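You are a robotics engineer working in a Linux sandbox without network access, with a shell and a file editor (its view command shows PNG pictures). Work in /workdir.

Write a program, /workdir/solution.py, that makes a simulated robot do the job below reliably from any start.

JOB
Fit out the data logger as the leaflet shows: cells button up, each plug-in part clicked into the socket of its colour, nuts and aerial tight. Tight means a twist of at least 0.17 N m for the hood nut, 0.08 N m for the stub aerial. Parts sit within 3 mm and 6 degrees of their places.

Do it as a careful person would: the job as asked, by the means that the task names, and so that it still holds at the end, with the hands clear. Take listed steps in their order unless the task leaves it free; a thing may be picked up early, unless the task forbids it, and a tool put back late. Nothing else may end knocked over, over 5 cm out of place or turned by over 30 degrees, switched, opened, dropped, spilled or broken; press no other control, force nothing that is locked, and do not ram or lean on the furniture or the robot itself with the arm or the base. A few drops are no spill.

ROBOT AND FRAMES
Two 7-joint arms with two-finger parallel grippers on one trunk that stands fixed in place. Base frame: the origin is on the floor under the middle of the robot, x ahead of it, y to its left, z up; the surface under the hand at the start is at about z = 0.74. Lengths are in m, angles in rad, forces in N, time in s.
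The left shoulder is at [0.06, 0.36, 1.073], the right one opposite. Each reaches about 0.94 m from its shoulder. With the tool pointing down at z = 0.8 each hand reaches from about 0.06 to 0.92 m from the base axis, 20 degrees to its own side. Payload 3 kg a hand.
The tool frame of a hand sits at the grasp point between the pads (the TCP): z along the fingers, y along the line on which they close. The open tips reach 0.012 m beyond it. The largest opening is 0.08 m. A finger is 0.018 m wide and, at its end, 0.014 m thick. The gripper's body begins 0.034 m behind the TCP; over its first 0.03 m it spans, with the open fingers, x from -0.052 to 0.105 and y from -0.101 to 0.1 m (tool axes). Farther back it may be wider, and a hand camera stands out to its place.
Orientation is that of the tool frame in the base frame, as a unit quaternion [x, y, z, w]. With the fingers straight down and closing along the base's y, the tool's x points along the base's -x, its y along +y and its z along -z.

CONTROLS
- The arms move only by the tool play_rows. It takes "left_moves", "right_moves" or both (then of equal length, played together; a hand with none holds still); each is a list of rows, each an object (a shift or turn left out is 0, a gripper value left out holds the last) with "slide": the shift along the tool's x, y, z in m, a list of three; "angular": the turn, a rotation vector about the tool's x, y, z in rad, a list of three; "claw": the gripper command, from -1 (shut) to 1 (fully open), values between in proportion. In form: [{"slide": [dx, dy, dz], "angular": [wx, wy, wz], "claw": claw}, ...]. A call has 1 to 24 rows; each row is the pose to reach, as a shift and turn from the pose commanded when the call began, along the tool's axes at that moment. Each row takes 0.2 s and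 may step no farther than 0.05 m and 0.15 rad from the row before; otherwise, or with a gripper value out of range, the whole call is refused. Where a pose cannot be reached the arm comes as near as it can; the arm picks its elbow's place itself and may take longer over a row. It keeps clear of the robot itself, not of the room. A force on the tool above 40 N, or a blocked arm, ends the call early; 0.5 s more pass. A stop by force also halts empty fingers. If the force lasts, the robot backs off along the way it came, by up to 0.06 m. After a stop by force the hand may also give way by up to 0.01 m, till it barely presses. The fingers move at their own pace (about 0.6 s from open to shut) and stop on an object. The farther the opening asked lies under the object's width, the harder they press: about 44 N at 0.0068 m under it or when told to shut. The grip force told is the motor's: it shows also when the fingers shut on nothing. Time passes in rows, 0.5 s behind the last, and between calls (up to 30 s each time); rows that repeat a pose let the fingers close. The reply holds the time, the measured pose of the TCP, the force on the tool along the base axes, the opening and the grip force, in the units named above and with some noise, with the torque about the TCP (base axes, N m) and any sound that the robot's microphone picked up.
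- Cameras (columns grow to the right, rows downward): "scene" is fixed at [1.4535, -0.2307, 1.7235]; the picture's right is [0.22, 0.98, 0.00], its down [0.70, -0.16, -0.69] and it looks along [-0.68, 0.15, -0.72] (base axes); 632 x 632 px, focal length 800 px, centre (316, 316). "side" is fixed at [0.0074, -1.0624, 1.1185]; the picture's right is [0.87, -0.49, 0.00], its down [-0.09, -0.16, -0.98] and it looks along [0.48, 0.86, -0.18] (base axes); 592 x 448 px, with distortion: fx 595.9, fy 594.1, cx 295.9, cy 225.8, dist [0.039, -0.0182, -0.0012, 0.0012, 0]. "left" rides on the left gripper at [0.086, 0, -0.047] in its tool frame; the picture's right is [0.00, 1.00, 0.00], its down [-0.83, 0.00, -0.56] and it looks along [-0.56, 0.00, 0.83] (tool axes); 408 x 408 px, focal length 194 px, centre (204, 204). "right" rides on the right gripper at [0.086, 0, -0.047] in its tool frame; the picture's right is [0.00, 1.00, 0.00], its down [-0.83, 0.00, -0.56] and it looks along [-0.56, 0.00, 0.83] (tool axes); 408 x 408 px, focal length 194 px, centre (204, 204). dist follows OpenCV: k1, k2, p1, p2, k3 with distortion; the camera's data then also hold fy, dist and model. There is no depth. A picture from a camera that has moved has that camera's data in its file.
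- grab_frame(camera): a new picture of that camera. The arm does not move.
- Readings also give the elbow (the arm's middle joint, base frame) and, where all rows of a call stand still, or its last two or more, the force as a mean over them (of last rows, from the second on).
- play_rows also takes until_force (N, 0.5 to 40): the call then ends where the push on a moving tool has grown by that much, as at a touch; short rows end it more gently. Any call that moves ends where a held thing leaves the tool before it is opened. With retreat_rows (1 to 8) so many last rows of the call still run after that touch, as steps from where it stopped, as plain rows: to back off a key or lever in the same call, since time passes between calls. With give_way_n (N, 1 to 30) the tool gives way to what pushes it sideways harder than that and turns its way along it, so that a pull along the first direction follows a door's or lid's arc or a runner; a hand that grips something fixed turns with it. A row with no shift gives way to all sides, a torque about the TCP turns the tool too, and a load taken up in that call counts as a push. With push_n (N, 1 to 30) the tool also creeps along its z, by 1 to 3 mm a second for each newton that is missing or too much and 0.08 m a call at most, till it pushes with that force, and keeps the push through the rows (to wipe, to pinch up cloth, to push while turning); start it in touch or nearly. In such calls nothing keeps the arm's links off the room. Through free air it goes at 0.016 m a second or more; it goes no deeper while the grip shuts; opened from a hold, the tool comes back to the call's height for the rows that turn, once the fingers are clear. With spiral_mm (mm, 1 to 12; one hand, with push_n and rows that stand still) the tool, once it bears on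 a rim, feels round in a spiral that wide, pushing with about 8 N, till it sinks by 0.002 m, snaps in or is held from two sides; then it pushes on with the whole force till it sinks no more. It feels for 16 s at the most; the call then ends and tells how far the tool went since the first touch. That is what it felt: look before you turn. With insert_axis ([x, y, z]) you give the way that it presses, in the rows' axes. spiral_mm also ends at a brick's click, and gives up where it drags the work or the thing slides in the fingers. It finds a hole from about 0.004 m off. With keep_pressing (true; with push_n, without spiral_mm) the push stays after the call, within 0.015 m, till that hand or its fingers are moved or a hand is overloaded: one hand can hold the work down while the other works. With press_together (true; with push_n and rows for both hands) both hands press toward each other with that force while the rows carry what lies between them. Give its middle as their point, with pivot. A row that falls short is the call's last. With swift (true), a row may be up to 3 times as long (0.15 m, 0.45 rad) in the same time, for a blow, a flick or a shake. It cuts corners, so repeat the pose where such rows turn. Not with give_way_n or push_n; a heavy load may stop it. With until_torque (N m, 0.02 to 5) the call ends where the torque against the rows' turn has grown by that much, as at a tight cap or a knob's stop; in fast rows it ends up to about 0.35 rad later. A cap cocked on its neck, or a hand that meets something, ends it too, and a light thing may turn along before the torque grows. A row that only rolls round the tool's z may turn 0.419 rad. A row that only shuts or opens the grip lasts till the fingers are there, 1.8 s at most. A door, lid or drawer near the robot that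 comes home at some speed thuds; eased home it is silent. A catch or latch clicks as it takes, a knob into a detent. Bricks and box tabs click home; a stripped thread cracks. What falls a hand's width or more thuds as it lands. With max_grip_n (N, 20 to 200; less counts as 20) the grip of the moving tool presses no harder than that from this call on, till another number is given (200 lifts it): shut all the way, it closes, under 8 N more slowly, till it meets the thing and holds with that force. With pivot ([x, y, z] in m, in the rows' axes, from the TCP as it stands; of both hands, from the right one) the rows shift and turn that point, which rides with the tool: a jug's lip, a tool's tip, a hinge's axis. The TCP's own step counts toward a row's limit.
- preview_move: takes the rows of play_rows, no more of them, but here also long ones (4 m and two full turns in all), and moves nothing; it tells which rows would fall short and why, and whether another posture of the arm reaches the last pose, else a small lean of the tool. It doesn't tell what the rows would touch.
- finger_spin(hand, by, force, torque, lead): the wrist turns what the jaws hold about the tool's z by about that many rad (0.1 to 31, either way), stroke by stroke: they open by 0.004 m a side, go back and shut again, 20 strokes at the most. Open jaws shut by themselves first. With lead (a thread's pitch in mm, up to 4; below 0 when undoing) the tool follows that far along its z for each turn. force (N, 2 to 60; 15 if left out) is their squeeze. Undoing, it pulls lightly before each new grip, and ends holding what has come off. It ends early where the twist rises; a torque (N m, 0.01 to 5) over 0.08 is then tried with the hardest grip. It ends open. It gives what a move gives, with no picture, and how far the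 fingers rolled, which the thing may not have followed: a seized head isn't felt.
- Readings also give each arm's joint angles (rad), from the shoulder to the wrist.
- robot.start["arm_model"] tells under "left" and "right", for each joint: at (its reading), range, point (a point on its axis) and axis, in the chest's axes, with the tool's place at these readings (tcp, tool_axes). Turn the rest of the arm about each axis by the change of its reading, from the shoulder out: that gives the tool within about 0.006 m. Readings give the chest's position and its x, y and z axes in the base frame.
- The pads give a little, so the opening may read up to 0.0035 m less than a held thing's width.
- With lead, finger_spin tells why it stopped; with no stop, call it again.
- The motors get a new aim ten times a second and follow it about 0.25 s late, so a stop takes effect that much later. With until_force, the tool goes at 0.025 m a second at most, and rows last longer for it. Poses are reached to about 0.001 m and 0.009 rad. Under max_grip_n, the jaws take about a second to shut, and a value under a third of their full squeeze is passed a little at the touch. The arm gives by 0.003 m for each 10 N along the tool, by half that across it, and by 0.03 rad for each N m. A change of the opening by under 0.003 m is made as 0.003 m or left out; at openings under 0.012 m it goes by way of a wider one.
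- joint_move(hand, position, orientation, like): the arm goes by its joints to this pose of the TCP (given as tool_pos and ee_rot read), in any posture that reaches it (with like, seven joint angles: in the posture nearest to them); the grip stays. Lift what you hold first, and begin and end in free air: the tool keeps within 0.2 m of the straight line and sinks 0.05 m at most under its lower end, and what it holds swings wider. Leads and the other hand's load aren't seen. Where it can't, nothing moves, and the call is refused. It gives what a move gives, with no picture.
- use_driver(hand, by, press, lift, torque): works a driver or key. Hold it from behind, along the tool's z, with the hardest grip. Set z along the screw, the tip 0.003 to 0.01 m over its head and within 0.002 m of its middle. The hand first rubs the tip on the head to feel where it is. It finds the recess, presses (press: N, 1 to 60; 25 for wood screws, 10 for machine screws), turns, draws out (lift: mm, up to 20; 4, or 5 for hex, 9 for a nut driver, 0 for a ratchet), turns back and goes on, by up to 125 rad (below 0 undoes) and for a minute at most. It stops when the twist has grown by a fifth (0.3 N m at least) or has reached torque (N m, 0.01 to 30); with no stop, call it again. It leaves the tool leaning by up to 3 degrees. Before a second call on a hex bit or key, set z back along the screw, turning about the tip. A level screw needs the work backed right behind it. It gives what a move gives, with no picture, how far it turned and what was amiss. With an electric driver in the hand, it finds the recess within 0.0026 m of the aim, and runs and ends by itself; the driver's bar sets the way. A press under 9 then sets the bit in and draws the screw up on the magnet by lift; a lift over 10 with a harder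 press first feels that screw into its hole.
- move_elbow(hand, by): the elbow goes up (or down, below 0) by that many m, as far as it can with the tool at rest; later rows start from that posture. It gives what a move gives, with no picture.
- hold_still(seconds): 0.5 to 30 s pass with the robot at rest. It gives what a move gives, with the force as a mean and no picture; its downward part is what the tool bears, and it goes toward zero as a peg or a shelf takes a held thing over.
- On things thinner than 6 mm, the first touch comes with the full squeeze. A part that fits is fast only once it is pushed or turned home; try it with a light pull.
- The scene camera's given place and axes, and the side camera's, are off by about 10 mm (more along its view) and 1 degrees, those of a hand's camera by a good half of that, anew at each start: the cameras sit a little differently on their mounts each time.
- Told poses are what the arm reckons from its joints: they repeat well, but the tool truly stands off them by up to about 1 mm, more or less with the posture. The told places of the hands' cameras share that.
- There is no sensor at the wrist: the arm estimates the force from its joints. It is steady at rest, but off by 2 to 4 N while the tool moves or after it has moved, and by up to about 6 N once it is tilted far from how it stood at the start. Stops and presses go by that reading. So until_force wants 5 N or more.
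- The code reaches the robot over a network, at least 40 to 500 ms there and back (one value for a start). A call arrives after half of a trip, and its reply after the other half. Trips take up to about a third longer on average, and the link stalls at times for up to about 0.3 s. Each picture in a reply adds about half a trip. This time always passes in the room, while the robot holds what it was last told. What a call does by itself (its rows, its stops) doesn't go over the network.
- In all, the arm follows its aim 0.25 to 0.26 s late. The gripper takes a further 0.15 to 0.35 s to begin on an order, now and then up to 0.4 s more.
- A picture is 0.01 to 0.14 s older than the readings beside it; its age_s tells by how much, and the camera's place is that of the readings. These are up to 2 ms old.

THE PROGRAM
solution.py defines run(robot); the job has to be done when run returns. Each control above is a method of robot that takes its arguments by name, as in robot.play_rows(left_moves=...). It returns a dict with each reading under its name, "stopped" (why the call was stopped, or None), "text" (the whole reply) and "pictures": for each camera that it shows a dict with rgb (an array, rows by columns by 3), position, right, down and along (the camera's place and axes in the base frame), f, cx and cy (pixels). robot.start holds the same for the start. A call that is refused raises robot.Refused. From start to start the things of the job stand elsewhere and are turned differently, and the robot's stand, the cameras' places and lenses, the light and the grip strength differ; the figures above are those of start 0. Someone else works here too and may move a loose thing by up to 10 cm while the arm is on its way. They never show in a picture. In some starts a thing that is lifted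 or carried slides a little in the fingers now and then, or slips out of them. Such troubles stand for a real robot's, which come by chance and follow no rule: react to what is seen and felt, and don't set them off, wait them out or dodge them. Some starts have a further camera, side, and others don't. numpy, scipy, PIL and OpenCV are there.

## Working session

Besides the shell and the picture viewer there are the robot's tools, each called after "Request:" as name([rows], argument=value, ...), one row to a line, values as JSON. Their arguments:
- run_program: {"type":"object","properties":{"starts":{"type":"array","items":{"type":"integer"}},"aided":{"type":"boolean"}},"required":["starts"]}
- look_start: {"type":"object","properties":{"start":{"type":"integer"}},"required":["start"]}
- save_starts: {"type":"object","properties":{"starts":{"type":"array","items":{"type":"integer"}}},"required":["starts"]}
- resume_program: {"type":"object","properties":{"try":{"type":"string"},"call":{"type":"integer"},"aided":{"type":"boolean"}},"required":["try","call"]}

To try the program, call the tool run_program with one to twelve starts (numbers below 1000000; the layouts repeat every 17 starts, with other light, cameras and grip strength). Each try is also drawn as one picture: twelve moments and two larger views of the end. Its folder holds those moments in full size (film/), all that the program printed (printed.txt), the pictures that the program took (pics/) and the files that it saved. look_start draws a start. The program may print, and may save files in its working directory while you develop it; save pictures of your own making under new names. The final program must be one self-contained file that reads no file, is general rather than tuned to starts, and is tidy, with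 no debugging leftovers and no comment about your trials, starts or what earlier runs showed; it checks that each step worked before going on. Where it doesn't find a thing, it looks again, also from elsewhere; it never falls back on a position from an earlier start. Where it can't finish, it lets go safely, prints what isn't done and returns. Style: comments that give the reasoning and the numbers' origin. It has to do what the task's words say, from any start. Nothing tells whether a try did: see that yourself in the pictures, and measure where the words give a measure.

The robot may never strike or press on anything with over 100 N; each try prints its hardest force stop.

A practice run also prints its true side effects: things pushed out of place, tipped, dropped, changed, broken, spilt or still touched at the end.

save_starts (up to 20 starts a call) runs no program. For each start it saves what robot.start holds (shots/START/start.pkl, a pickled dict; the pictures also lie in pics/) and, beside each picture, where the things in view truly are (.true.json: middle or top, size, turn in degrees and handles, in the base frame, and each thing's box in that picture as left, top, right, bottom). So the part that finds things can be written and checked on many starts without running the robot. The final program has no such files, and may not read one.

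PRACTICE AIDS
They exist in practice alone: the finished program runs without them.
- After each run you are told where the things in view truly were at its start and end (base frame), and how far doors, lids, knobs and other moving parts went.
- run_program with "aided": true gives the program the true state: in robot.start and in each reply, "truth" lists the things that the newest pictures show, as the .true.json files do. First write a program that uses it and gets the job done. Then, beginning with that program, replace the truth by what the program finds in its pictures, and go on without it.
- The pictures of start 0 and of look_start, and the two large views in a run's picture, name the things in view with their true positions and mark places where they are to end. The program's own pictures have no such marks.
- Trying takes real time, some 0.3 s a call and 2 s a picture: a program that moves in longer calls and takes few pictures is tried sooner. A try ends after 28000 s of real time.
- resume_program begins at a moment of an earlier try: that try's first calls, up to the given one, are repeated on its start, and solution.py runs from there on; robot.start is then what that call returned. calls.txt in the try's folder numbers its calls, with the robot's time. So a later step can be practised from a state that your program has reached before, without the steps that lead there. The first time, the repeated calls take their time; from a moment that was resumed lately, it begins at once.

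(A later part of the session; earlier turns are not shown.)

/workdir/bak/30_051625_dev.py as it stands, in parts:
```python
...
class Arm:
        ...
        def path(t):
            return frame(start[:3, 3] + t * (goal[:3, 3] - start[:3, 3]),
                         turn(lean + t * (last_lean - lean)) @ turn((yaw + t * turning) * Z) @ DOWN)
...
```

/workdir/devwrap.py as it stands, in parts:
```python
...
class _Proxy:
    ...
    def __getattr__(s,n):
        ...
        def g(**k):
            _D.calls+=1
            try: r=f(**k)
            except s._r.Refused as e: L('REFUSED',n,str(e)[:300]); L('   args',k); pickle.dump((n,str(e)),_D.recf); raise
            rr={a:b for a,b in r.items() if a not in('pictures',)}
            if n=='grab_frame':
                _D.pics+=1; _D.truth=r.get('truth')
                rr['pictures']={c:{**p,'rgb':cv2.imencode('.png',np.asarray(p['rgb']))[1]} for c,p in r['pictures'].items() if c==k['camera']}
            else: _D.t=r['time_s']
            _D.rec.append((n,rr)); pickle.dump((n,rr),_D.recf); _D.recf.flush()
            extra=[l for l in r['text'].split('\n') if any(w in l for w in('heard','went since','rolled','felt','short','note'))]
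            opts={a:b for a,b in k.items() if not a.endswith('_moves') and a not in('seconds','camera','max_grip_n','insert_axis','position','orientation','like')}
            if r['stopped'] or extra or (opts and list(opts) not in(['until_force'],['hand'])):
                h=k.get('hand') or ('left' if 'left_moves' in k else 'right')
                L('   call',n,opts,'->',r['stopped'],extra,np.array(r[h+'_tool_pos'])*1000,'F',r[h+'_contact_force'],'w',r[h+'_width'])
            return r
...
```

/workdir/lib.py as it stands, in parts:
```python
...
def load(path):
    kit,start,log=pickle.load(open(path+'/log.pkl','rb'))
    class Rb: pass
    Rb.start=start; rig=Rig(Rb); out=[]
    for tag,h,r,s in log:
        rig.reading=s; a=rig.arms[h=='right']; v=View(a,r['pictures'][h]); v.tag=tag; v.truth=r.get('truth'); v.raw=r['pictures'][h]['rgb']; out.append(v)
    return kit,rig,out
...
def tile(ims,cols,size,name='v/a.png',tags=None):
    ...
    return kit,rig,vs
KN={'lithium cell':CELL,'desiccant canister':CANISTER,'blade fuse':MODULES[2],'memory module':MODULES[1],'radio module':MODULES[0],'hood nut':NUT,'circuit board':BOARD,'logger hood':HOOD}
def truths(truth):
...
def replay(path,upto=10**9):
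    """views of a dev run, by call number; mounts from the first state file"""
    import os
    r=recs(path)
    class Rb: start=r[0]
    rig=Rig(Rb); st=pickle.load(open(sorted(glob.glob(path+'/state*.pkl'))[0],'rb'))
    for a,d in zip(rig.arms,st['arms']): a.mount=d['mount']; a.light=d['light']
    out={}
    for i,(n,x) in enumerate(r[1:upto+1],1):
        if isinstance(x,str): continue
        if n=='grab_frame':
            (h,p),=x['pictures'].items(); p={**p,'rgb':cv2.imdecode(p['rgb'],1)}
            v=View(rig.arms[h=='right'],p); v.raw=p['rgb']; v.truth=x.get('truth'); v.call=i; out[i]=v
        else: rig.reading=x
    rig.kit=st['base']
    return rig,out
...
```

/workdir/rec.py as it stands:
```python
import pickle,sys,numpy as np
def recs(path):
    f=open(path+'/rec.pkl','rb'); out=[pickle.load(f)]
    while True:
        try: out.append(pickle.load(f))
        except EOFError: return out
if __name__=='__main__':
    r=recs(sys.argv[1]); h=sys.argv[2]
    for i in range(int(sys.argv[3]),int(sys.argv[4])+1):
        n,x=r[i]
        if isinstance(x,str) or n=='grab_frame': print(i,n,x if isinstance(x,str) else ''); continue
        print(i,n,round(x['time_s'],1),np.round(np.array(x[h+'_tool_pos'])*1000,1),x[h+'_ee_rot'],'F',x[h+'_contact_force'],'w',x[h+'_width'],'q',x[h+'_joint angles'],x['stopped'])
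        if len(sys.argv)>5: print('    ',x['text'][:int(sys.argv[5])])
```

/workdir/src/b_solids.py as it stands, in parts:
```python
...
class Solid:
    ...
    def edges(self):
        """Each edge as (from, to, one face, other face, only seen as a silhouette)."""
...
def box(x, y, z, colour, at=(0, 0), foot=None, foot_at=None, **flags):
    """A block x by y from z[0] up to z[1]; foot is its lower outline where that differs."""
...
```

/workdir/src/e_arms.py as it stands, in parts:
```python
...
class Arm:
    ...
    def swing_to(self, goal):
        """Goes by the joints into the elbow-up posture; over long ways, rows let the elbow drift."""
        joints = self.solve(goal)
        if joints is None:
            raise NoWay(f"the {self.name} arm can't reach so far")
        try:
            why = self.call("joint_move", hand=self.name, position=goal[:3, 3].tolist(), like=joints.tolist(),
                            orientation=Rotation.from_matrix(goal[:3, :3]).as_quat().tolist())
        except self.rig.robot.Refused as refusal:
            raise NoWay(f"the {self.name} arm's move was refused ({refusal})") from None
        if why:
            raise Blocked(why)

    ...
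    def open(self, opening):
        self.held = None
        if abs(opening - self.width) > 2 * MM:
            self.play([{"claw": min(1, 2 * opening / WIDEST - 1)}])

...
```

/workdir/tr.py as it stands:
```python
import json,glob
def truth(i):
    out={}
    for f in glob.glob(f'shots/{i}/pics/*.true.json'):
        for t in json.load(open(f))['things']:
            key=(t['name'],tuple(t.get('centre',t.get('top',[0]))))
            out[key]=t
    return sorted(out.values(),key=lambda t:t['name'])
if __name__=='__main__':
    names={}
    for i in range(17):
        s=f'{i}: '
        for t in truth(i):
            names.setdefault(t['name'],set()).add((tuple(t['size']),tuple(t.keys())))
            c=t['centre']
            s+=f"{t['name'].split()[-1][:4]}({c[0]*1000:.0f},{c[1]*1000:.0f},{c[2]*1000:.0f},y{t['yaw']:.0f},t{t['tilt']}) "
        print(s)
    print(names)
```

View /workdir/v/a.png

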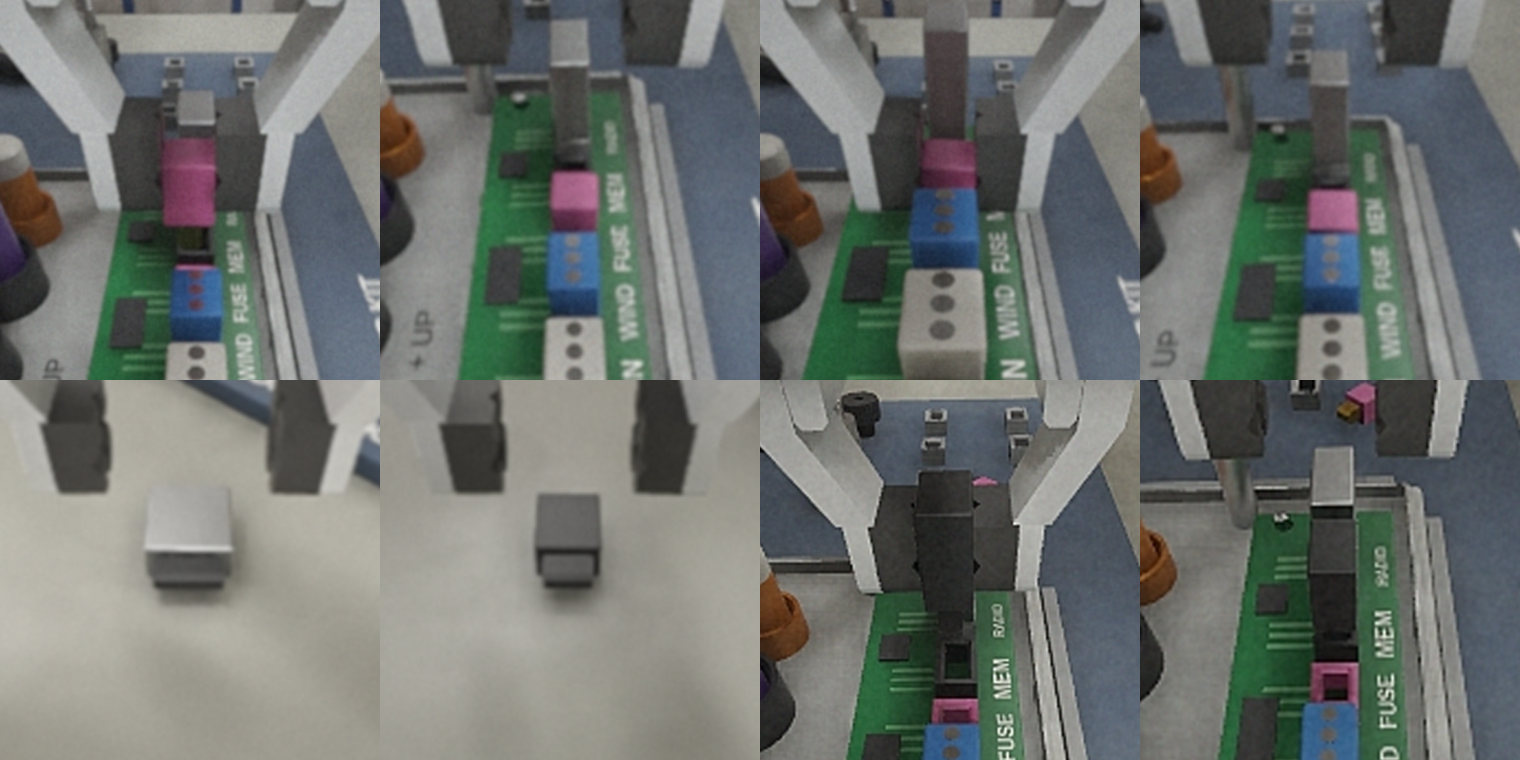

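```bash
cd /workdir; cat > /tmp/a.py <<'E'
import sys,os; sys.path.insert(0,'/workdir')
from lib import *
for run in sorted(glob.glob('runs/01[45]_start*')):
    r=recs(run); last=None
    for i,(n,x) in enumerate(r[1:],1):
        if isinstance(x,str):
            nxt=[(j,y) for j,(m,y) in enumerate(r[i+1:i+9],i+1) if m=='joint_move' and not isinstance(y,str)]
            h='right' if 'right' in x else 'left' if 'left' in x else None
            if nxt and h is None:
                y=nxt[0][1]; h=max(('left','right'),key=lambda h:np.abs(np.subtract(y[h+'_joint angles'],last[h+'_joint angles'])).max())
            h=h or 'right'
            print(run[5:],i,h,x[-60:] if i==0 else '',np.array(last[h+'_tool_pos']),np.array(last[h+'_joint angles']),'w',last[h+'_width'],'->',(nxt[0][0],np.array(nxt[0][1][h+'_tool_pos']),np.array(nxt[0][1][h+'_joint angles'])) if nxt else None)
            msg=x
        elif n!='grab_frame': last=x
print(msg)
E
python /tmp/a.py 2>&1 | sed 's/array//g; s/  */ /g' | cut -c1-230 | tail -40; grep -h -A1 REFUSED runs/015*/log.txt | grep args | head -3 | cut -c1-400
```

```text
015_start0 690 right [ 0.41 -0.15 0.78] [ 0.52 0.29 0.01 2.67 -0.04 0.18 0.36] w 0.0064 -> (694, ([ 0.42, -0. , 0.9 ]), ([ 0.61, 0.12, 0.1 , 2.47, 1.62, 0.56, -2.31]))
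015_start0 692 right [ 0.41 -0.15 0.81] [ 0.52 0.2 0.01 2.69 -0.03 0.26 0.35] w 0.0064 -> (694, ([ 0.42, -0. , 0.9 ]), ([ 0.61, 0.12, 0.1 , 2.47, 1.62, 0.56, -2.31]))
015_start13 358 right [ 0.44 -0.18 0.78] [0.43 0.33 0.01 2.62 0. 0.2 0.51] w 0.0095 -> (363, ([0.46, 0.05, 0.79]), ([ 0.78, 0.56, 0.01, 2.12, -0.01, 0.46, 0.02]))
015_start13 360 right [ 0.44 -0.18 0.81] [0.43 0.23 0.01 2.63 0. 0.27 0.51] w 0.0095 -> (363, ([0.46, 0.05, 0.79]), ([ 0.78, 0.56, 0.01, 2.12, -0.01, 0.46, 0.02]))
015_start13 362 right [ 0.44 -0.18 0.86] [0.43 0.07 0.01 2.65 0.01 0.42 0.51] w 0.0095 -> (363, ([0.46, 0.05, 0.79]), ([ 0.78, 0.56, 0.01, 2.12, -0.01, 0.46, 0.02]))
015_start13 642 right [ 0.6 -0.42 0.78] [-0.1 0.51 -0.01 2.23 0.02 0.4 1.13] w 0.0095 -> (647, ([0.46, 0.05, 0.79]), ([ 0.78, 0.56, 0.02, 2.11, -0.02, 0.47, 0.03]))
015_start13 644 right [ 0.6 -0.42 0.82] [-0.09 0.42 -0.02 2.25 0.02 0.47 1.13] w 0.0095 -> (647, ([0.46, 0.05, 0.79]), ([ 0.78, 0.56, 0.02, 2.11, -0.02, 0.47, 0.03]))
015_start13 646 right [ 0.6 -0.42 0.87] [-0.09 0.28 -0.02 2.26 0.01 0.6 1.13] w 0.0095 -> (647, ([0.46, 0.05, 0.79]), ([ 0.78, 0.56, 0.02, 2.11, -0.02, 0.47, 0.03]))
015_start13 768 right [ 0.42 -0.35 0.78] [ 0.05 0.24 -0.02 2.81 0.04 0.1 0.45] w 0.0126 -> (773, ([0.46, 0.05, 0.79]), ([ 0.78, 0.55, 0.01, 2.13, -0.02, 0.46, 0.03]))
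015_start13 770 right [ 0.42 -0.35 0.81] [ 0.07 0.12 -0.04 2.83 0.02 0.19 0.46] w 0.0126 -> (773, ([0.46, 0.05, 0.79]), ([ 0.78, 0.55, 0.01, 2.13, -0.02, 0.46, 0.03]))
015_start13 772 right [ 0.42 -0.35 0.86] [ 0.07 -0.07 -0.05 2.85 -0.01 0.36 0.49] w 0.0126 -> (773, ([0.46, 0.05, 0.79]), ([ 0.78, 0.55, 0.01, 2.13, -0.02, 0.46, 0.03]))
015_start13 849 right [ 0.5 -0.17 0.78] [0.39 0.41 0.01 2.43 0.01 0.3 0.84] w 0.0065 -> (854, ([0.46, 0.05, 0.79]), ([ 0.78, 0.56, 0.02, 2.11, -0.02, 0.48, 0.03]))
015_start13 851 right [ 0.5 -0.17 0.82] [0.39 0.3 0.01 2.45 0.01 0.39 0.84] w 0.0065 -> (854, ([0.46, 0.05, 0.79]), ([ 0.78, 0.56, 0.02, 2.11, -0.02, 0.48, 0.03]))
015_start13 853 right [ 0.5 -0.17 0.87] [0.39 0.17 0.01 2.46 0.01 0.51 0.84] w 0.0065 -> (854, ([0.46, 0.05, 0.79]), ([ 0.78, 0.56, 0.02, 2.11, -0.02, 0.48, 0.03]))
015_start2 589 right [ 0.6 -0.32 0.78] [ 0.1 0.51 -0.02 2.23 0.02 0.4 1.74] w 0.0097 -> (594, ([0.46, 0.05, 0.79]), ([ 0.79, 0.56, 0.01, 2.12, -0.02, 0.46, 0.04]))
015_start2 591 right [ 0.6 -0.32 0.81] [ 0.1 0.43 -0.03 2.25 0.02 0.47 1.74] w 0.0097 -> (594, ([0.46, 0.05, 0.79]), ([ 0.79, 0.56, 0.01, 2.12, -0.02, 0.46, 0.04]))
015_start2 593 right [ 0.6 -0.32 0.88] [ 0.12 0.28 -0.04 2.26 0.02 0.6 1.75] w 0.0097 -> (594, ([0.46, 0.05, 0.79]), ([ 0.79, 0.56, 0.01, 2.12, -0.02, 0.46, 0.04]))
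015_start9 206 right [ 0.73 -0.34 0.8 ] [ 0.05 0.73 -0.01 1.72 0.01 0.69 1.66] w 0.0186 -> (208, ([0.42, 0. , 0.93]), ([ 0.54, 0.06, 0.18, 2.49, 1.54, 0.55, -2.22]))
015_start9 293 right [ 0.4 -0.2 0.78] [ 0.47 0.26 -0.03 2.76 0.04 0.12 1.63] w 0.0099 -> (298, ([0.41, 0.05, 0.78]), ([ 0.87, 0.5 , -0. , 2.24, -0. , 0.4 , 0.08]))
015_start9 295 right [ 0.4 -0.2 0.81] [ 0.49 0.16 -0.06 2.78 0.03 0.21 1.65] w 0.0099 -> (298, ([0.41, 0.05, 0.78]), ([ 0.87, 0.5 , -0. , 2.24, -0. , 0.4 , 0.08]))
015_start9 297 right [ 0.4 -0.2 0.85] [ 0.5 -0.03 -0.07 2.8 -0.01 0.37 1.68] w 0.0099 -> (298, ([0.41, 0.05, 0.78]), ([ 0.87, 0.5 , -0. , 2.24, -0. , 0.4 , 0.08]))
015_start9 670 right [ 0.47 -0.22 0.79] [ 0.67 0.39 -0.46 2.63 -0.87 -0.13 1.14] w 0.0069 -> (675, ([0.41, 0.05, 0.78]), ([ 0.88, 0.5 , -0.04, 2.39, -0.17, -0. , 0.24]))
015_start9 672 right [ 0.47 -0.22 0.82] [ 0.49 0.23 -0.28 2.67 -0.81 -0.01 1.04] w 0.0069 -> (675, ([0.41, 0.05, 0.78]), ([ 0.88, 0.5 , -0.04, 2.39, -0.17, -0. , 0.24]))
015_start9 674 right [ 0.47 -0.22 0.88] [ 0.33 0.01 -0.06 2.74 -0.46 0.15 0.73] w 0.0069 -> (675, ([0.41, 0.05, 0.78]), ([ 0.88, 0.5 , -0.04, 2.39, -0.17, -0. , 0.24]))
it found no way there; nothing moved
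[1104.6 c690 p141]    args {'hand': 'right', 'position': [0.42, 0.0, 0.87], 'like': [0.6852013321039256, 0.21142074974857952, 0.026933849121739913, 2.444572293922152, 1.713535682148064, 0.5662031013876195, -2.4298188745393974], 'orientation': [0.6532868830954728, -0.6532814824407688, -0.2705850113577106, -0.2705980500741674]}
[1106.1 c692 p141]    args {'hand': 'right', 'position': [0.42, 0.0, 0.8769103747517842], 'like': [0.6872875209857094, 0.1925221547064474, 0.02539785071881951, 2.4508010149138473, 1.695139955101839, 0.5650591572126085, -2.406861681814873], 'orientation': [0.6532868830954728, -0.6532814824407688, -0.2705850113577106, -0.2705980500741674]}
[ 566.0 c358 p86]    args {'hand': 'right', 'position': [0.42, 0.0, 0.87], 'like': [0.6848522369983011, 0.21206382803671966, 0.02697996159712882, 2.444097697371318, 1.7135075086037734, 0.5662125861779702, -2.429821820342252], 'orientation': [0.6532984763278117, -0.6532814824381066, -0.2705570195501951, -0.27059805007306464]}
```

```bash
cd /workdir; cat > /tmp/a.py <<'E'
import sys,os,json; sys.path.insert(0,'/workdir')
from lib import *
import tr
ims=[]
def cam(n,c):
    j=json.load(open(f'shots/{n}/pics/000_{c}.json')); b=[t for t in tr.truth(n) if t['name']=='circuit board'][0]['centre']
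    return j,np.array([b[0]-0.147,b[1],0.75])
def proj(j,P):
    l=(P-j['position'])@np.transpose([j['right'],j['down'],j['along']]); return l[:,:2]/l[:,2:]*j['f']+(j['cx'],j['cy'])
B=[box(700,500,(90,130),'table',(-670,-880)),box(50,50,(-10,700),'table',(375,-535)),box(50,50,(-10,700),'table',(375,675)),box(810,1260,(-40,-10),'table',(-5,70))]
for n,c in ((0,'side'),(1,'side'),(2,'side'),(3,'side'),(5,'side'),(3,'scene')):
    j,kit=cam(n,c); im=cv2.imread(f'shots/{n}/pics/000_{c}.png')
    for s in B:
        for a,b,*_ in s.edges():
            P=kit+np.linspace(a,b,40); P=P[(P-j['position'])@j['along']>0.1]
            for p in proj(j,P): cv2.circle(im,tuple(np.round(p).astype(int)),1,(0,255,0),-1)
    ims.append(im)
tile(ims,3,520)
E
python /tmp/a.py
```

```text
(no output)
```

View /workdir/v/a.png

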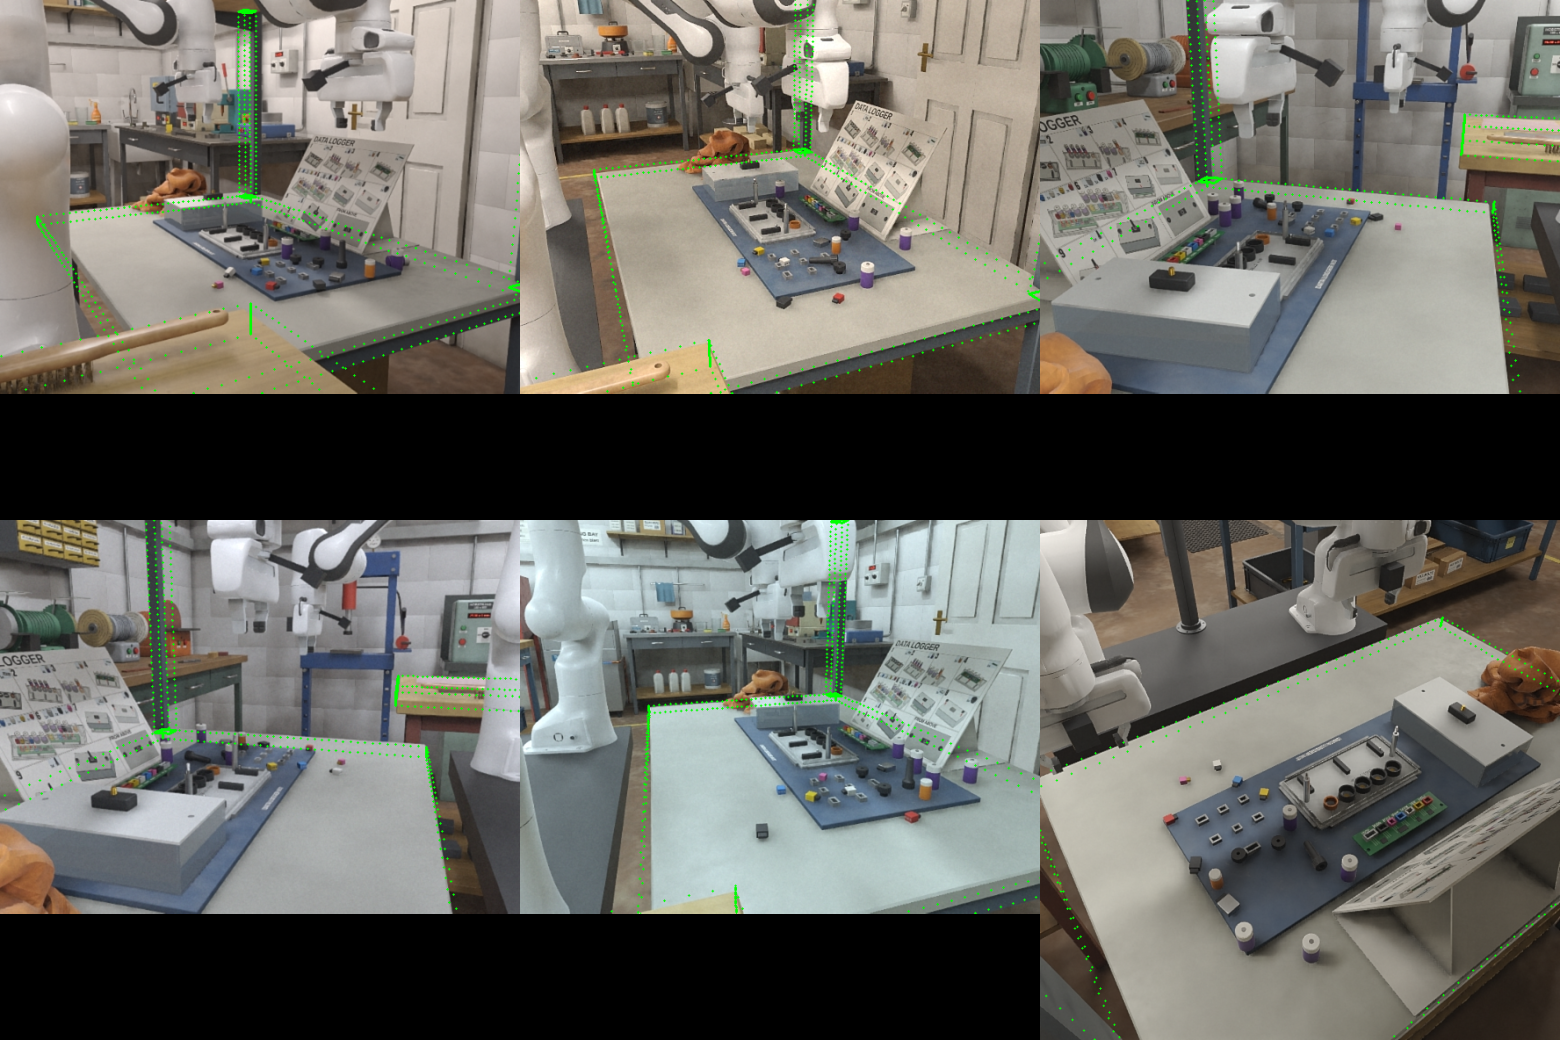

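```bash
cd /workdir && wc -l src/*.py devwrap.py && cat src/a_maths.py src/b_solids.py src/c_kit.py
```

```text
    92 src/a_maths.py
   181 src/b_solids.py
   145 src/c_kit.py
   177 src/d_vision.py
   189 src/e_arms.py
    55 src/f_calib.py
   320 src/g_search.py
   223 src/h_plans.py
   519 src/i_job.py
   116 devwrap.py
  2017 total
import itertools
from functools import cached_property, lru_cache

import cv2
import numpy as np
from scipy.spatial.transform import Rotation

MM = 0.001
DEG = np.pi / 180
X, Y, Z = np.eye(3)


# ---------------------------------------------------------------- rigid motions

def unit(v):
    return v / (np.linalg.norm(v, axis=-1, keepdims=True) + 1e-12)


def turn(vector):
    """Rotation matrix of a rotation vector."""
    return cv2.Rodrigues(np.asarray(vector, float))[0]


def turn_of(matrix):
    """Rotation vector of a rotation matrix."""
    return Rotation.from_matrix(matrix[:3, :3]).as_rotvec()


def frame(place=(0, 0, 0), axes=None):
    pose = np.eye(4)
    pose[:3, 3] = place
    if axes is not None:
        pose[:3, :3] = axes
    return pose


def shift(x=0.0, y=0.0, z=0.0):
    return frame((x, y, z))


def spin(vector):
    return frame(axes=turn(vector))


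def inverse(pose):
    return frame(-pose[:3, :3].T @ pose[:3, 3], pose[:3, :3].T)


def carry(pose, points):
    return np.asarray(points) @ pose[:3, :3].T + pose[:3, 3]


def nudged(pose, step):
    """The pose shifted by step[:3] and turned about its own origin by step[3:], in base axes."""
    return frame(pose[:3, 3] + step[:3], turn(step[3:]) @ pose[:3, :3])


def difference(goal, pose):
    """The step that nudges pose onto goal."""
    return np.r_[goal[:3, 3] - pose[:3, 3], turn_of(goal[:3, :3] @ pose[:3, :3].T)]


def distance(a, b):
    return np.linalg.norm(a[:3, 3] - b[:3, 3])


def angle_between(a, b):
    return np.arccos(np.clip(unit(a) @ unit(b), -1, 1))


def swing(a, b):
    """The least rotation that takes direction a to direction b."""
    return turn(unit(np.cross(a, b)) * angle_between(a, b))


def heading(v):
    return np.arctan2(v[1], v[0])


def wrapped(angle):
    return (angle + np.pi) % (2 * np.pi) - np.pi


# Fingers down, closing along the base's y, the hand camera on the robot's side.
DOWN = np.diag([-1.0, 1.0, -1.0])


def hand_pose(place, yaw=0.0, pitch=0.0):
    """A downward hand; positive pitch turns its camera toward looking straight down."""
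    return frame(place, turn(yaw * Z) @ turn(pitch * Y) @ DOWN)




# ---------------------------------------------------------------- solids and shapes

class Solid:
    """A convex piece between two outlines with equally many corners (given in mm).

    A mark is only the upper outline, such as the rim of a hole. A plain solid takes up room,
    but its edges are not looked for.
    """

    def __init__(self, lower, upper, colour, smooth=False, plain=False, mark=False):
        self.lower, self.upper = np.array(lower, float) * MM, np.array(upper, float) * MM
        self.colour, self.smooth, self.plain, self.mark = colour, smooth, plain, mark
        self.corners = np.vstack([self.lower, self.upper])
        self.middle = self.corners.mean(0)
        self.radius = np.linalg.norm(self.corners - self.middle, axis=1).max()
        along = np.roll(self.lower, -1, 0) - self.lower
        cap = np.cross(along[0], along[1])
        normals = unit(np.vstack([np.cross(along, self.upper - self.lower), cap, cap]))
        on_face = np.vstack([self.lower, self.lower[0], self.upper[0]])
        outward = np.sign(np.sum(normals * (on_face - self.middle), 1))
        self.normals = normals * outward[:, None]
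        self.offsets = np.sum(self.normals * on_face, 1)

    def edges(self):
        """Each edge as (from, to, one face, other face, only seen as a silhouette)."""
        n = len(self.lower)
        for i in range(n):
            j = (i + 1) % n
            yield self.upper[i], self.upper[j], i, n + 1, False
            if not self.mark:
                yield self.lower[i], self.lower[j], i, n, False
                yield self.lower[i], self.upper[i], i, (i - 1) % n, self.smooth

    def skin(self, spacing):
        """Points spread over the faces, each with its normal and the area it stands for."""
        n = len(self.lower)
        quads = [(self.lower[i], self.lower[(i + 1) % n], self.upper[i], self.upper[(i + 1) % n], i)
                 for i in range(n)]
        for face, rim in ((n, self.lower), (n + 1, self.upper)):
            hub = rim.mean(0)
            quads += ([(hub, hub, rim[i], rim[(i + 2) % n], face) for i in range(0, n, 2)]
                      if self.smooth else [(rim[0], rim[1], rim[3], rim[2], face)])
        for a, b, c, d, face in quads:
            for v in spread(np.linalg.norm(c - a), spacing):
                left, right = a + v * (c - a), b + v * (d - b)
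                across = spread(np.linalg.norm(right - left), spacing)
                count = len(across) * len(spread(np.linalg.norm(c - a), spacing))
                area = np.linalg.norm(np.cross(right - left, c - a)) / count
                for u in across:
                    yield np.r_[left + u * (right - left), self.normals[face], area]

    def gap(self, points):
        """How far the points lie outside (below 0: inside); a little short near corners."""
        return (points @ self.normals.T - self.offsets).max(-1)

    def hides(self, points, eye):
        """Which points lie behind or inside this solid, as seen from the eye."""
        height = points @ self.normals.T - self.offsets + 0.25 * MM
        rate = (eye - points) @ self.normals.T
        crossing = -height / np.where(abs(rate) < 1e-12, 1e-12, rate)
        enters = np.where(rate < 0, crossing, 0).max(1)
        leaves = np.where(rate >= 0, crossing, 1).min(1)
        return leaves > np.maximum(enters, 0)


def spread(length, spacing):
    """Fractions of a length, evenly spread and about that far apart."""
    count = max(1, round(length / spacing))
    return (np.arange(count) + 0.5) / count


def box(x, y, z, colour, at=(0, 0), foot=None, foot_at=None, **flags):
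    """A block x by y from z[0] up to z[1]; foot is its lower outline where that differs."""
    def outline(size, middle, height):
        return [(middle[0] + i * size[0] / 2, middle[1] + j * size[1] / 2, height)
                for i, j in ((-1, -1), (1, -1), (1, 1), (-1, 1))]
    return Solid(outline(foot or (x, y), foot_at or at, z[0]), outline((x, y), at, z[1]),
                 colour, **flags)


def rod(diameter, z, colour, at=(0, 0), foot=None, **flags):
    """An upright cylinder, or a cone where the foot's diameter differs."""
    angles = np.arange(20) * np.pi / 10

    def outline(d, height):
        r = d / 2 * 1.006  # a 20-sided outline then lies as much outside the circle as inside
        return np.c_[at[0] + r * np.cos(angles), at[1] + r * np.sin(angles), np.full(20, height)]
    return Solid(outline(foot or diameter, z[0]), outline(diameter, z[1]), colour,
                 smooth=True, **flags)


def sphere_directions(count):
    """Evenly spread directions, along a golden-angle spiral."""
    heights = 1 - 2 * (np.arange(count) + 0.5) / count
    angles, radii = np.arange(count) * np.pi * (3 - 5 ** 0.5), np.sqrt(1 - heights ** 2)
    return np.c_[radii * np.cos(angles), radii * np.sin(angles), heights]


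DIRECTIONS = sphere_directions(300)


class Shape:
    """A rigid thing made of solids, with points along its edges and over its skin."""

    def __init__(self, solids, spacing=3 * MM):
        self.solids, self.spacing = [s for s in solids if not s.mark], spacing
        self.corners = np.vstack([s.corners for s in self.solids])
        self.middle = (self.corners.min(0) + self.corners.max(0)) / 2
        self.radius = np.linalg.norm(self.corners - self.middle, axis=1).max()
        rows = [np.r_[a + t * (b - a), unit(b - a), solid.normals[one], solid.normals[other],
                      smooth, np.linalg.norm(b - a) / len(spread(np.linalg.norm(b - a), spacing / 2))]
                for solid in solids if not solid.plain
                for a, b, one, other, smooth in solid.edges()
                for t in spread(np.linalg.norm(b - a), spacing / 2)]
        rows = np.reshape(rows, (-1, 14))
        self.points, self.tangents, self.one, self.other = np.split(rows[:, :12], 4, axis=1)
        self.smooth, self.lengths = rows[:, 12] > 0, rows[:, 13]

    def gap(self, points):
        return np.min([s.gap(points) for s in self.solids], 0)

    def hides(self, points, eye):
        hidden = np.zeros(len(points), bool)
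        sight = unit(points - eye)
        for solid in self.solids:
            to_middle = solid.middle - eye
            near = to_middle @ to_middle - (sight @ to_middle) ** 2 < solid.radius ** 2
            if near.any():
                hidden[near] |= solid.hides(points[near], eye)
        return hidden

    def visible_edges(self, eye):
        """Indices of the edge points seen from the eye, and which of them are silhouette."""
        sight = eye - self.points
        one, other = np.sum(sight * self.one, 1) > 0, np.sum(sight * self.other, 1) > 0
        seen = np.flatnonzero(np.where(self.smooth, one != other, one | other))
        seen = seen[~self.hides(self.points[seen], eye)]
        return seen, (one != other)[seen]

    @cached_property
    def skin(self):
        """Outer surface: points, normals, areas and indices into COLOURS."""
        rows = np.array([np.r_[row, list(COLOURS).index(solid.colour)] for solid in self.solids
                         for row in solid.skin(self.spacing)])
        rows = rows[self.gap(rows[:, :3] + 0.1 * MM * rows[:, 3:6]) > 0]
        return rows[:, :3], rows[:, 3:6], rows[:, 6], rows[:, 7].astype(int)

    @cached_property
    def bulk(self):
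        """Enough points of the shape to tell where it touches down."""
        points = self.skin[0]
        return np.vstack([self.corners, points[::1 + len(points) // (300 if self.radius > 50 * MM else 20)]])

    @cached_property
    def aspects(self):
        """What shows from each of DIRECTIONS, so that many poses can be scored at once.

        Gives a sample of skin points and one of edge points, with the area and the length that
        each point of them stands for.
        """
        points, normals, areas, _ = self.skin
        count, aspects = 64, []
        for direction in DIRECTIONS:
            eye = self.middle + direction * max(0.15, 2 * self.radius)
            shown = np.maximum(np.sum(unit(eye - points) * normals, 1), 0) * areas
            shown[self.hides(points, eye)] = 0
            seen, outline = self.visible_edges(eye)
            # Edges between two faces of one colour are often too faint to count fully.
            lengths = np.zeros(len(self.points))
            lengths[seen] = self.lengths[seen] * np.where(outline, 1, 0.4) * np.linalg.norm(
                np.cross(self.tangents[seen], direction), axis=1)
            aspects.append((evenly(shown, count), shown.sum() / count,
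                            evenly(lengths, count), lengths.sum() / count))
        return [np.array(column) for column in zip(*aspects)]


def evenly(weights, count):
    """Picks so many indices, each as often as its weight deserves."""
    return np.searchsorted(np.cumsum(weights), (np.arange(count) + 0.5) / count * weights.sum())


# ---------------------------------------------------------------- the kit and the hand
# All sizes are in mm, measured in close-up pictures. The kit's frame lies on the mat under the
# middle of the base, x toward the leaflet. A part's z is its axis, upward when it is fitted.

CUPS = [(36, y) for y in (80, 40, 0, -40)]
RING = (36, -80)
STUDS = [(0, 111), (0, -111)]
MAT_THICKNESS = 10 * MM

BASE = Shape(
    [box(144, 260, (0, 8), "white", plain=True)]
    + [box(14, 262, (0, 14), "white", (x, 0), plain=True) for x in (-73, 73)]
    + [box(160, 14, (0, 14), "white", (0, y), plain=True) for y in (-131, 131)]
    + [rod(33.8, (8, 22.8), "black", at) for at in CUPS]
    + [rod(27, (22, 22.8), "black", at, mark=True) for at in CUPS]
    + [rod(27.5, (8, 19), "orange", RING), rod(20.6, (18, 19), "orange", RING, mark=True)]
    + [box(47.6, 9.6, (8, 19.2), "black", (-32, y)) for y in (-91, 0, 91)]
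    + [rod(4, (19, 25), "silver", (-18, y), plain=True) for y in (-91, 91)]
    + [rod(12, (8, 69), "silver", at) for at in STUDS]
    + [rod(5.8, (69, 85.5), "silver", at) for at in STUDS], spacing=5 * MM)

# Empty holders for the plug-in parts.
HOLDERS = Shape([box(12.5, length, (0, 9), "silver", at) for at, length in (
    ((-75, -210), 17.4), ((-75, -255), 17.4), ((-75, -300), 20.4), ((-20, -210), 17.4),
    ((-20, -255), 14.4), ((-20, -300), 17.4), ((35, -255), 26.4))])
# The two bars on which the board lies at first.
RACK = Shape([box(44, 12, (0, 12), "silver", (147, y), plain=True) for y in (-60, 60)])
MAT = box(318, 718, (-10, 0), "mat", (35.5, 0))
TABLE = box(740, 1230, (-40, -10), "table", (-40, 85))
# The leaflet leans back by 30 degrees; slabs stand in for its slope.
LEAFLET = Shape([box(200, 430, (-10, top), "white", (313 + 0.577 * below, 0), plain=True)
                 for below, top in itertools.pairwise([*range(-10, 90, 4), *range(90, 271, 20)])])
# Other things lie on the table beyond the hood, so the hands keep 10 cm above it there.
ASIDE = box(810, 300, (-10, 90), "table", (-5, 550))

# Each socket's place along the board and its length, from the board's middle.
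SOCKETS = {"red": (72, 17.4), "yellow": (49, 17.4), "white": (26, 17.4), "blue": (3, 17.4),
           "pink": (-19, 14.4), "black": (-42, 20.2), "silver": (-70, 26.3)}
SOCKET_X, SOCKET_TOP = -6, 11.2
FINGER_REACH, FINGER_HALF = 12 * MM, 9 * MM


@lru_cache(maxsize=None)
def hand_shape(opening):
    """The hand in its tool frame, at an opening given in whole tenths of a millimetre."""
    solids = [box(42, 202, (-112, -34), "white", plain=True)]
    for side in (-1, 1):
        face = opening / 20
        solids += [box(18, 9, (-5, 10.3), "black", (0, side * (face + 4.7))),
                   box(18, 5, (-6, 12), "white", (0, side * (face + 11.6)), plain=True),
                   box(18, 6, (-24, -6), "white", (0, side * (face + 11.2)), foot=(22, 10),
                       foot_at=(0, side * (face + 21)), plain=True),
                   box(22, 16, (-34, -24), "white", (0, side * (face + 18)), plain=True)]
    return Shape(solids)


# What its own camera can't see of the hand: a cable box, the camera, its bracket and the wrist.
HAND_BACK = Shape([box(26, 32, (-82, -45), "black", (-40, 0), plain=True),
                   box(38, 28, (-84, -45), "black", (95, 0), plain=True),
                   box(60, 12, (-98, -66), "black", (50, 0), plain=True),
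                   box(96, 96, (-160, -112), "white", plain=True)])


class Kind:
    """A sort of loose part.

    Each of grips, foot and waists is a point of the part with the widths there along its x, y and
    z (0 where the pads may not close that way). A grip is where the TCP holds it to fit it. The
    foot is as far as a hand may cover it that passes it to the other. Waists will do to move it.
    It is recognised by its sign, which lies perch above the ground.
    """

    def __init__(self, name, solids, grips, foot=None, waists=None, rests=(), spacing=3 * MM,
                 sign=None, perch=0):
        self.name, self.shape = name, Shape(solids, spacing)
        self.sign, self.perch = Shape(sign) if sign else self.shape, perch * MM
        self.colour = (sign or solids)[0].colour
        self.is_round = all(solid.smooth for solid in solids)
        self.is_large = self.shape.radius > 50 * MM
        self.holds = {role: np.array(stations) * MM for role, stations in
                      dict(fit=grips, give=[foot] if foot else [], move=waists or grips).items()}
        self.rests = [np.eye(3)] + [turn(np.array(rest) * DEG) for rest in rests]

    def lean(self, up):
        """The angle from the nearest way of lying still, given "up" in the part's own axes."""
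        if self.is_round:
            return np.min([abs(np.arccos(np.clip(up[..., 2], -1, 1)) - np.arccos(rest[2, 2]))
                           for rest in self.rests], 0)
        return np.arccos(np.clip(np.max([abs(up @ rest[2]) for rest in self.rests], 0), -1, 1))


def station(z, widths, at=(0, 0)):
    return (*at, z), (*widths, 0, 0)[:3]


def plug_in(name, colour, width, length, tongue="black"):
    """A plug or module: a body 12 mm thick on a tongue."""
    shoulder = TONGUE - length / 2
    solids = [box(width - 0.3, 11.6, (shoulder, length / 2), colour),
              box(width - 5, 6, (-length / 2, shoulder), tongue)]
    # The fingertips, 12 mm beyond the TCP, stay 3 mm above the socket.
    return Kind(name, solids, [station(shoulder + 15, (0, 12))], station(shoulder - 1.5, (width - 5, 6)),
                [station(TONGUE / 2, (width, 12)), station(0, (0, 0, length))],
                rests=(ON_FACE, ON_SIDE, ON_HEAD))


TONGUE = 8.4
ON_FACE, ON_SIDE, ON_HEAD = (90, 0, 0), (0, 90, 0), (180, 0, 0)
PLUGS = [plug_in(f"{colour} plug", colour, 16, 25) for colour in ("blue", "white", "yellow", "red")]
MODULES = [plug_in("radio module", "silver", 25, 36), plug_in("memory module", "black", 19, 32),
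           plug_in("fuse", "pink", 13, 22, tongue="gold")]
CELL = Kind("cell", [rod(26, (-25, 10.3), "purple"), rod(26, (10.3, 21.5), "white"),
                     rod(24, (21.5, 22.5), "white", foot=26), rod(8, (22.5, 25), "silver")],
            [station(21, (26,))], station(3, (26,)),
            [station(0, (26, 0, 50)), station(12, (26,)), station(-12, (26,))], rests=(ON_FACE, ON_HEAD))
CANISTER = Kind("desiccant canister", [rod(19.8, (-18, 9.7), "orange"), rod(20, (9.7, 17.6), "white")],
                [station(17, (20,))], station(0, (20,)),
                [station(0, (20, 0, 36)), station(8, (20,))], rests=(ON_FACE, ON_HEAD))
NUT = Kind("nut", [rod(14.6, (-10, -1), "black"), rod(25, (-1, 9.8), "black"),
                   rod(6, (9, 9.8), "black", mark=True)],
           [station(10, (24,))], station(-2.5, (14.5,)),
           [station(4.5, (24,)), station(0, (0, 0, 20))], rests=(ON_FACE, ON_HEAD))
AERIAL = Kind("aerial", [rod(23, (-33, -19.5), "black"), rod(16, (-19.5, -16.5), "black", foot=23),
                         rod(11.8, (-16.5, 31), "black", foot=16),
                         rod(6, (31, 34), "black", foot=11.8, plain=True)],
              [station(19, (13,))], station(2.5, (15.5,)),
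              [station(-5, (15.5,)), station(8, (14,)), station(-26, (23,)), station(0.5, (0, 0, 67))],
              rests=(ON_FACE, (96, 0, 0)))
# The board is held by any of its sockets.
BOARD = Kind("circuit board",
             [box(50.4, 194, (0, 2), "green")]
             + [box(12.5, length, (2, SOCKET_TOP), colour, (SOCKET_X, y))
                for colour, (y, length) in SOCKETS.items()]
             + [rod(5.7, (1, 2), "black", (14, y), mark=True) for y in (-91, 91)],
             [station(16, (12.5,), (SOCKET_X, y)) for y, _ in SOCKETS.values()], spacing=4 * MM)
# The hood is held by the block on it and known by that and the white round it, as its walls
# are see-through and make poor edges.
HOOD_BLOCK = [box(24, 54.3, (65, 82.4), "black"), rod(7.5, (82.4, 92.4), "gold")]
HOOD = Kind("hood",
            [box(144, 260, (0, 65), "clear", plain=True), box(144, 260, (64, 65), "white", mark=True)]
            + HOOD_BLOCK + [rod(7.8, (64, 65), "black", at, mark=True) for at in STUDS],
            [station(79.5, (24,))], spacing=6 * MM, perch=64,
            sign=HOOD_BLOCK + [box(48, 78, (64, 65), "white", plain=True)])
```

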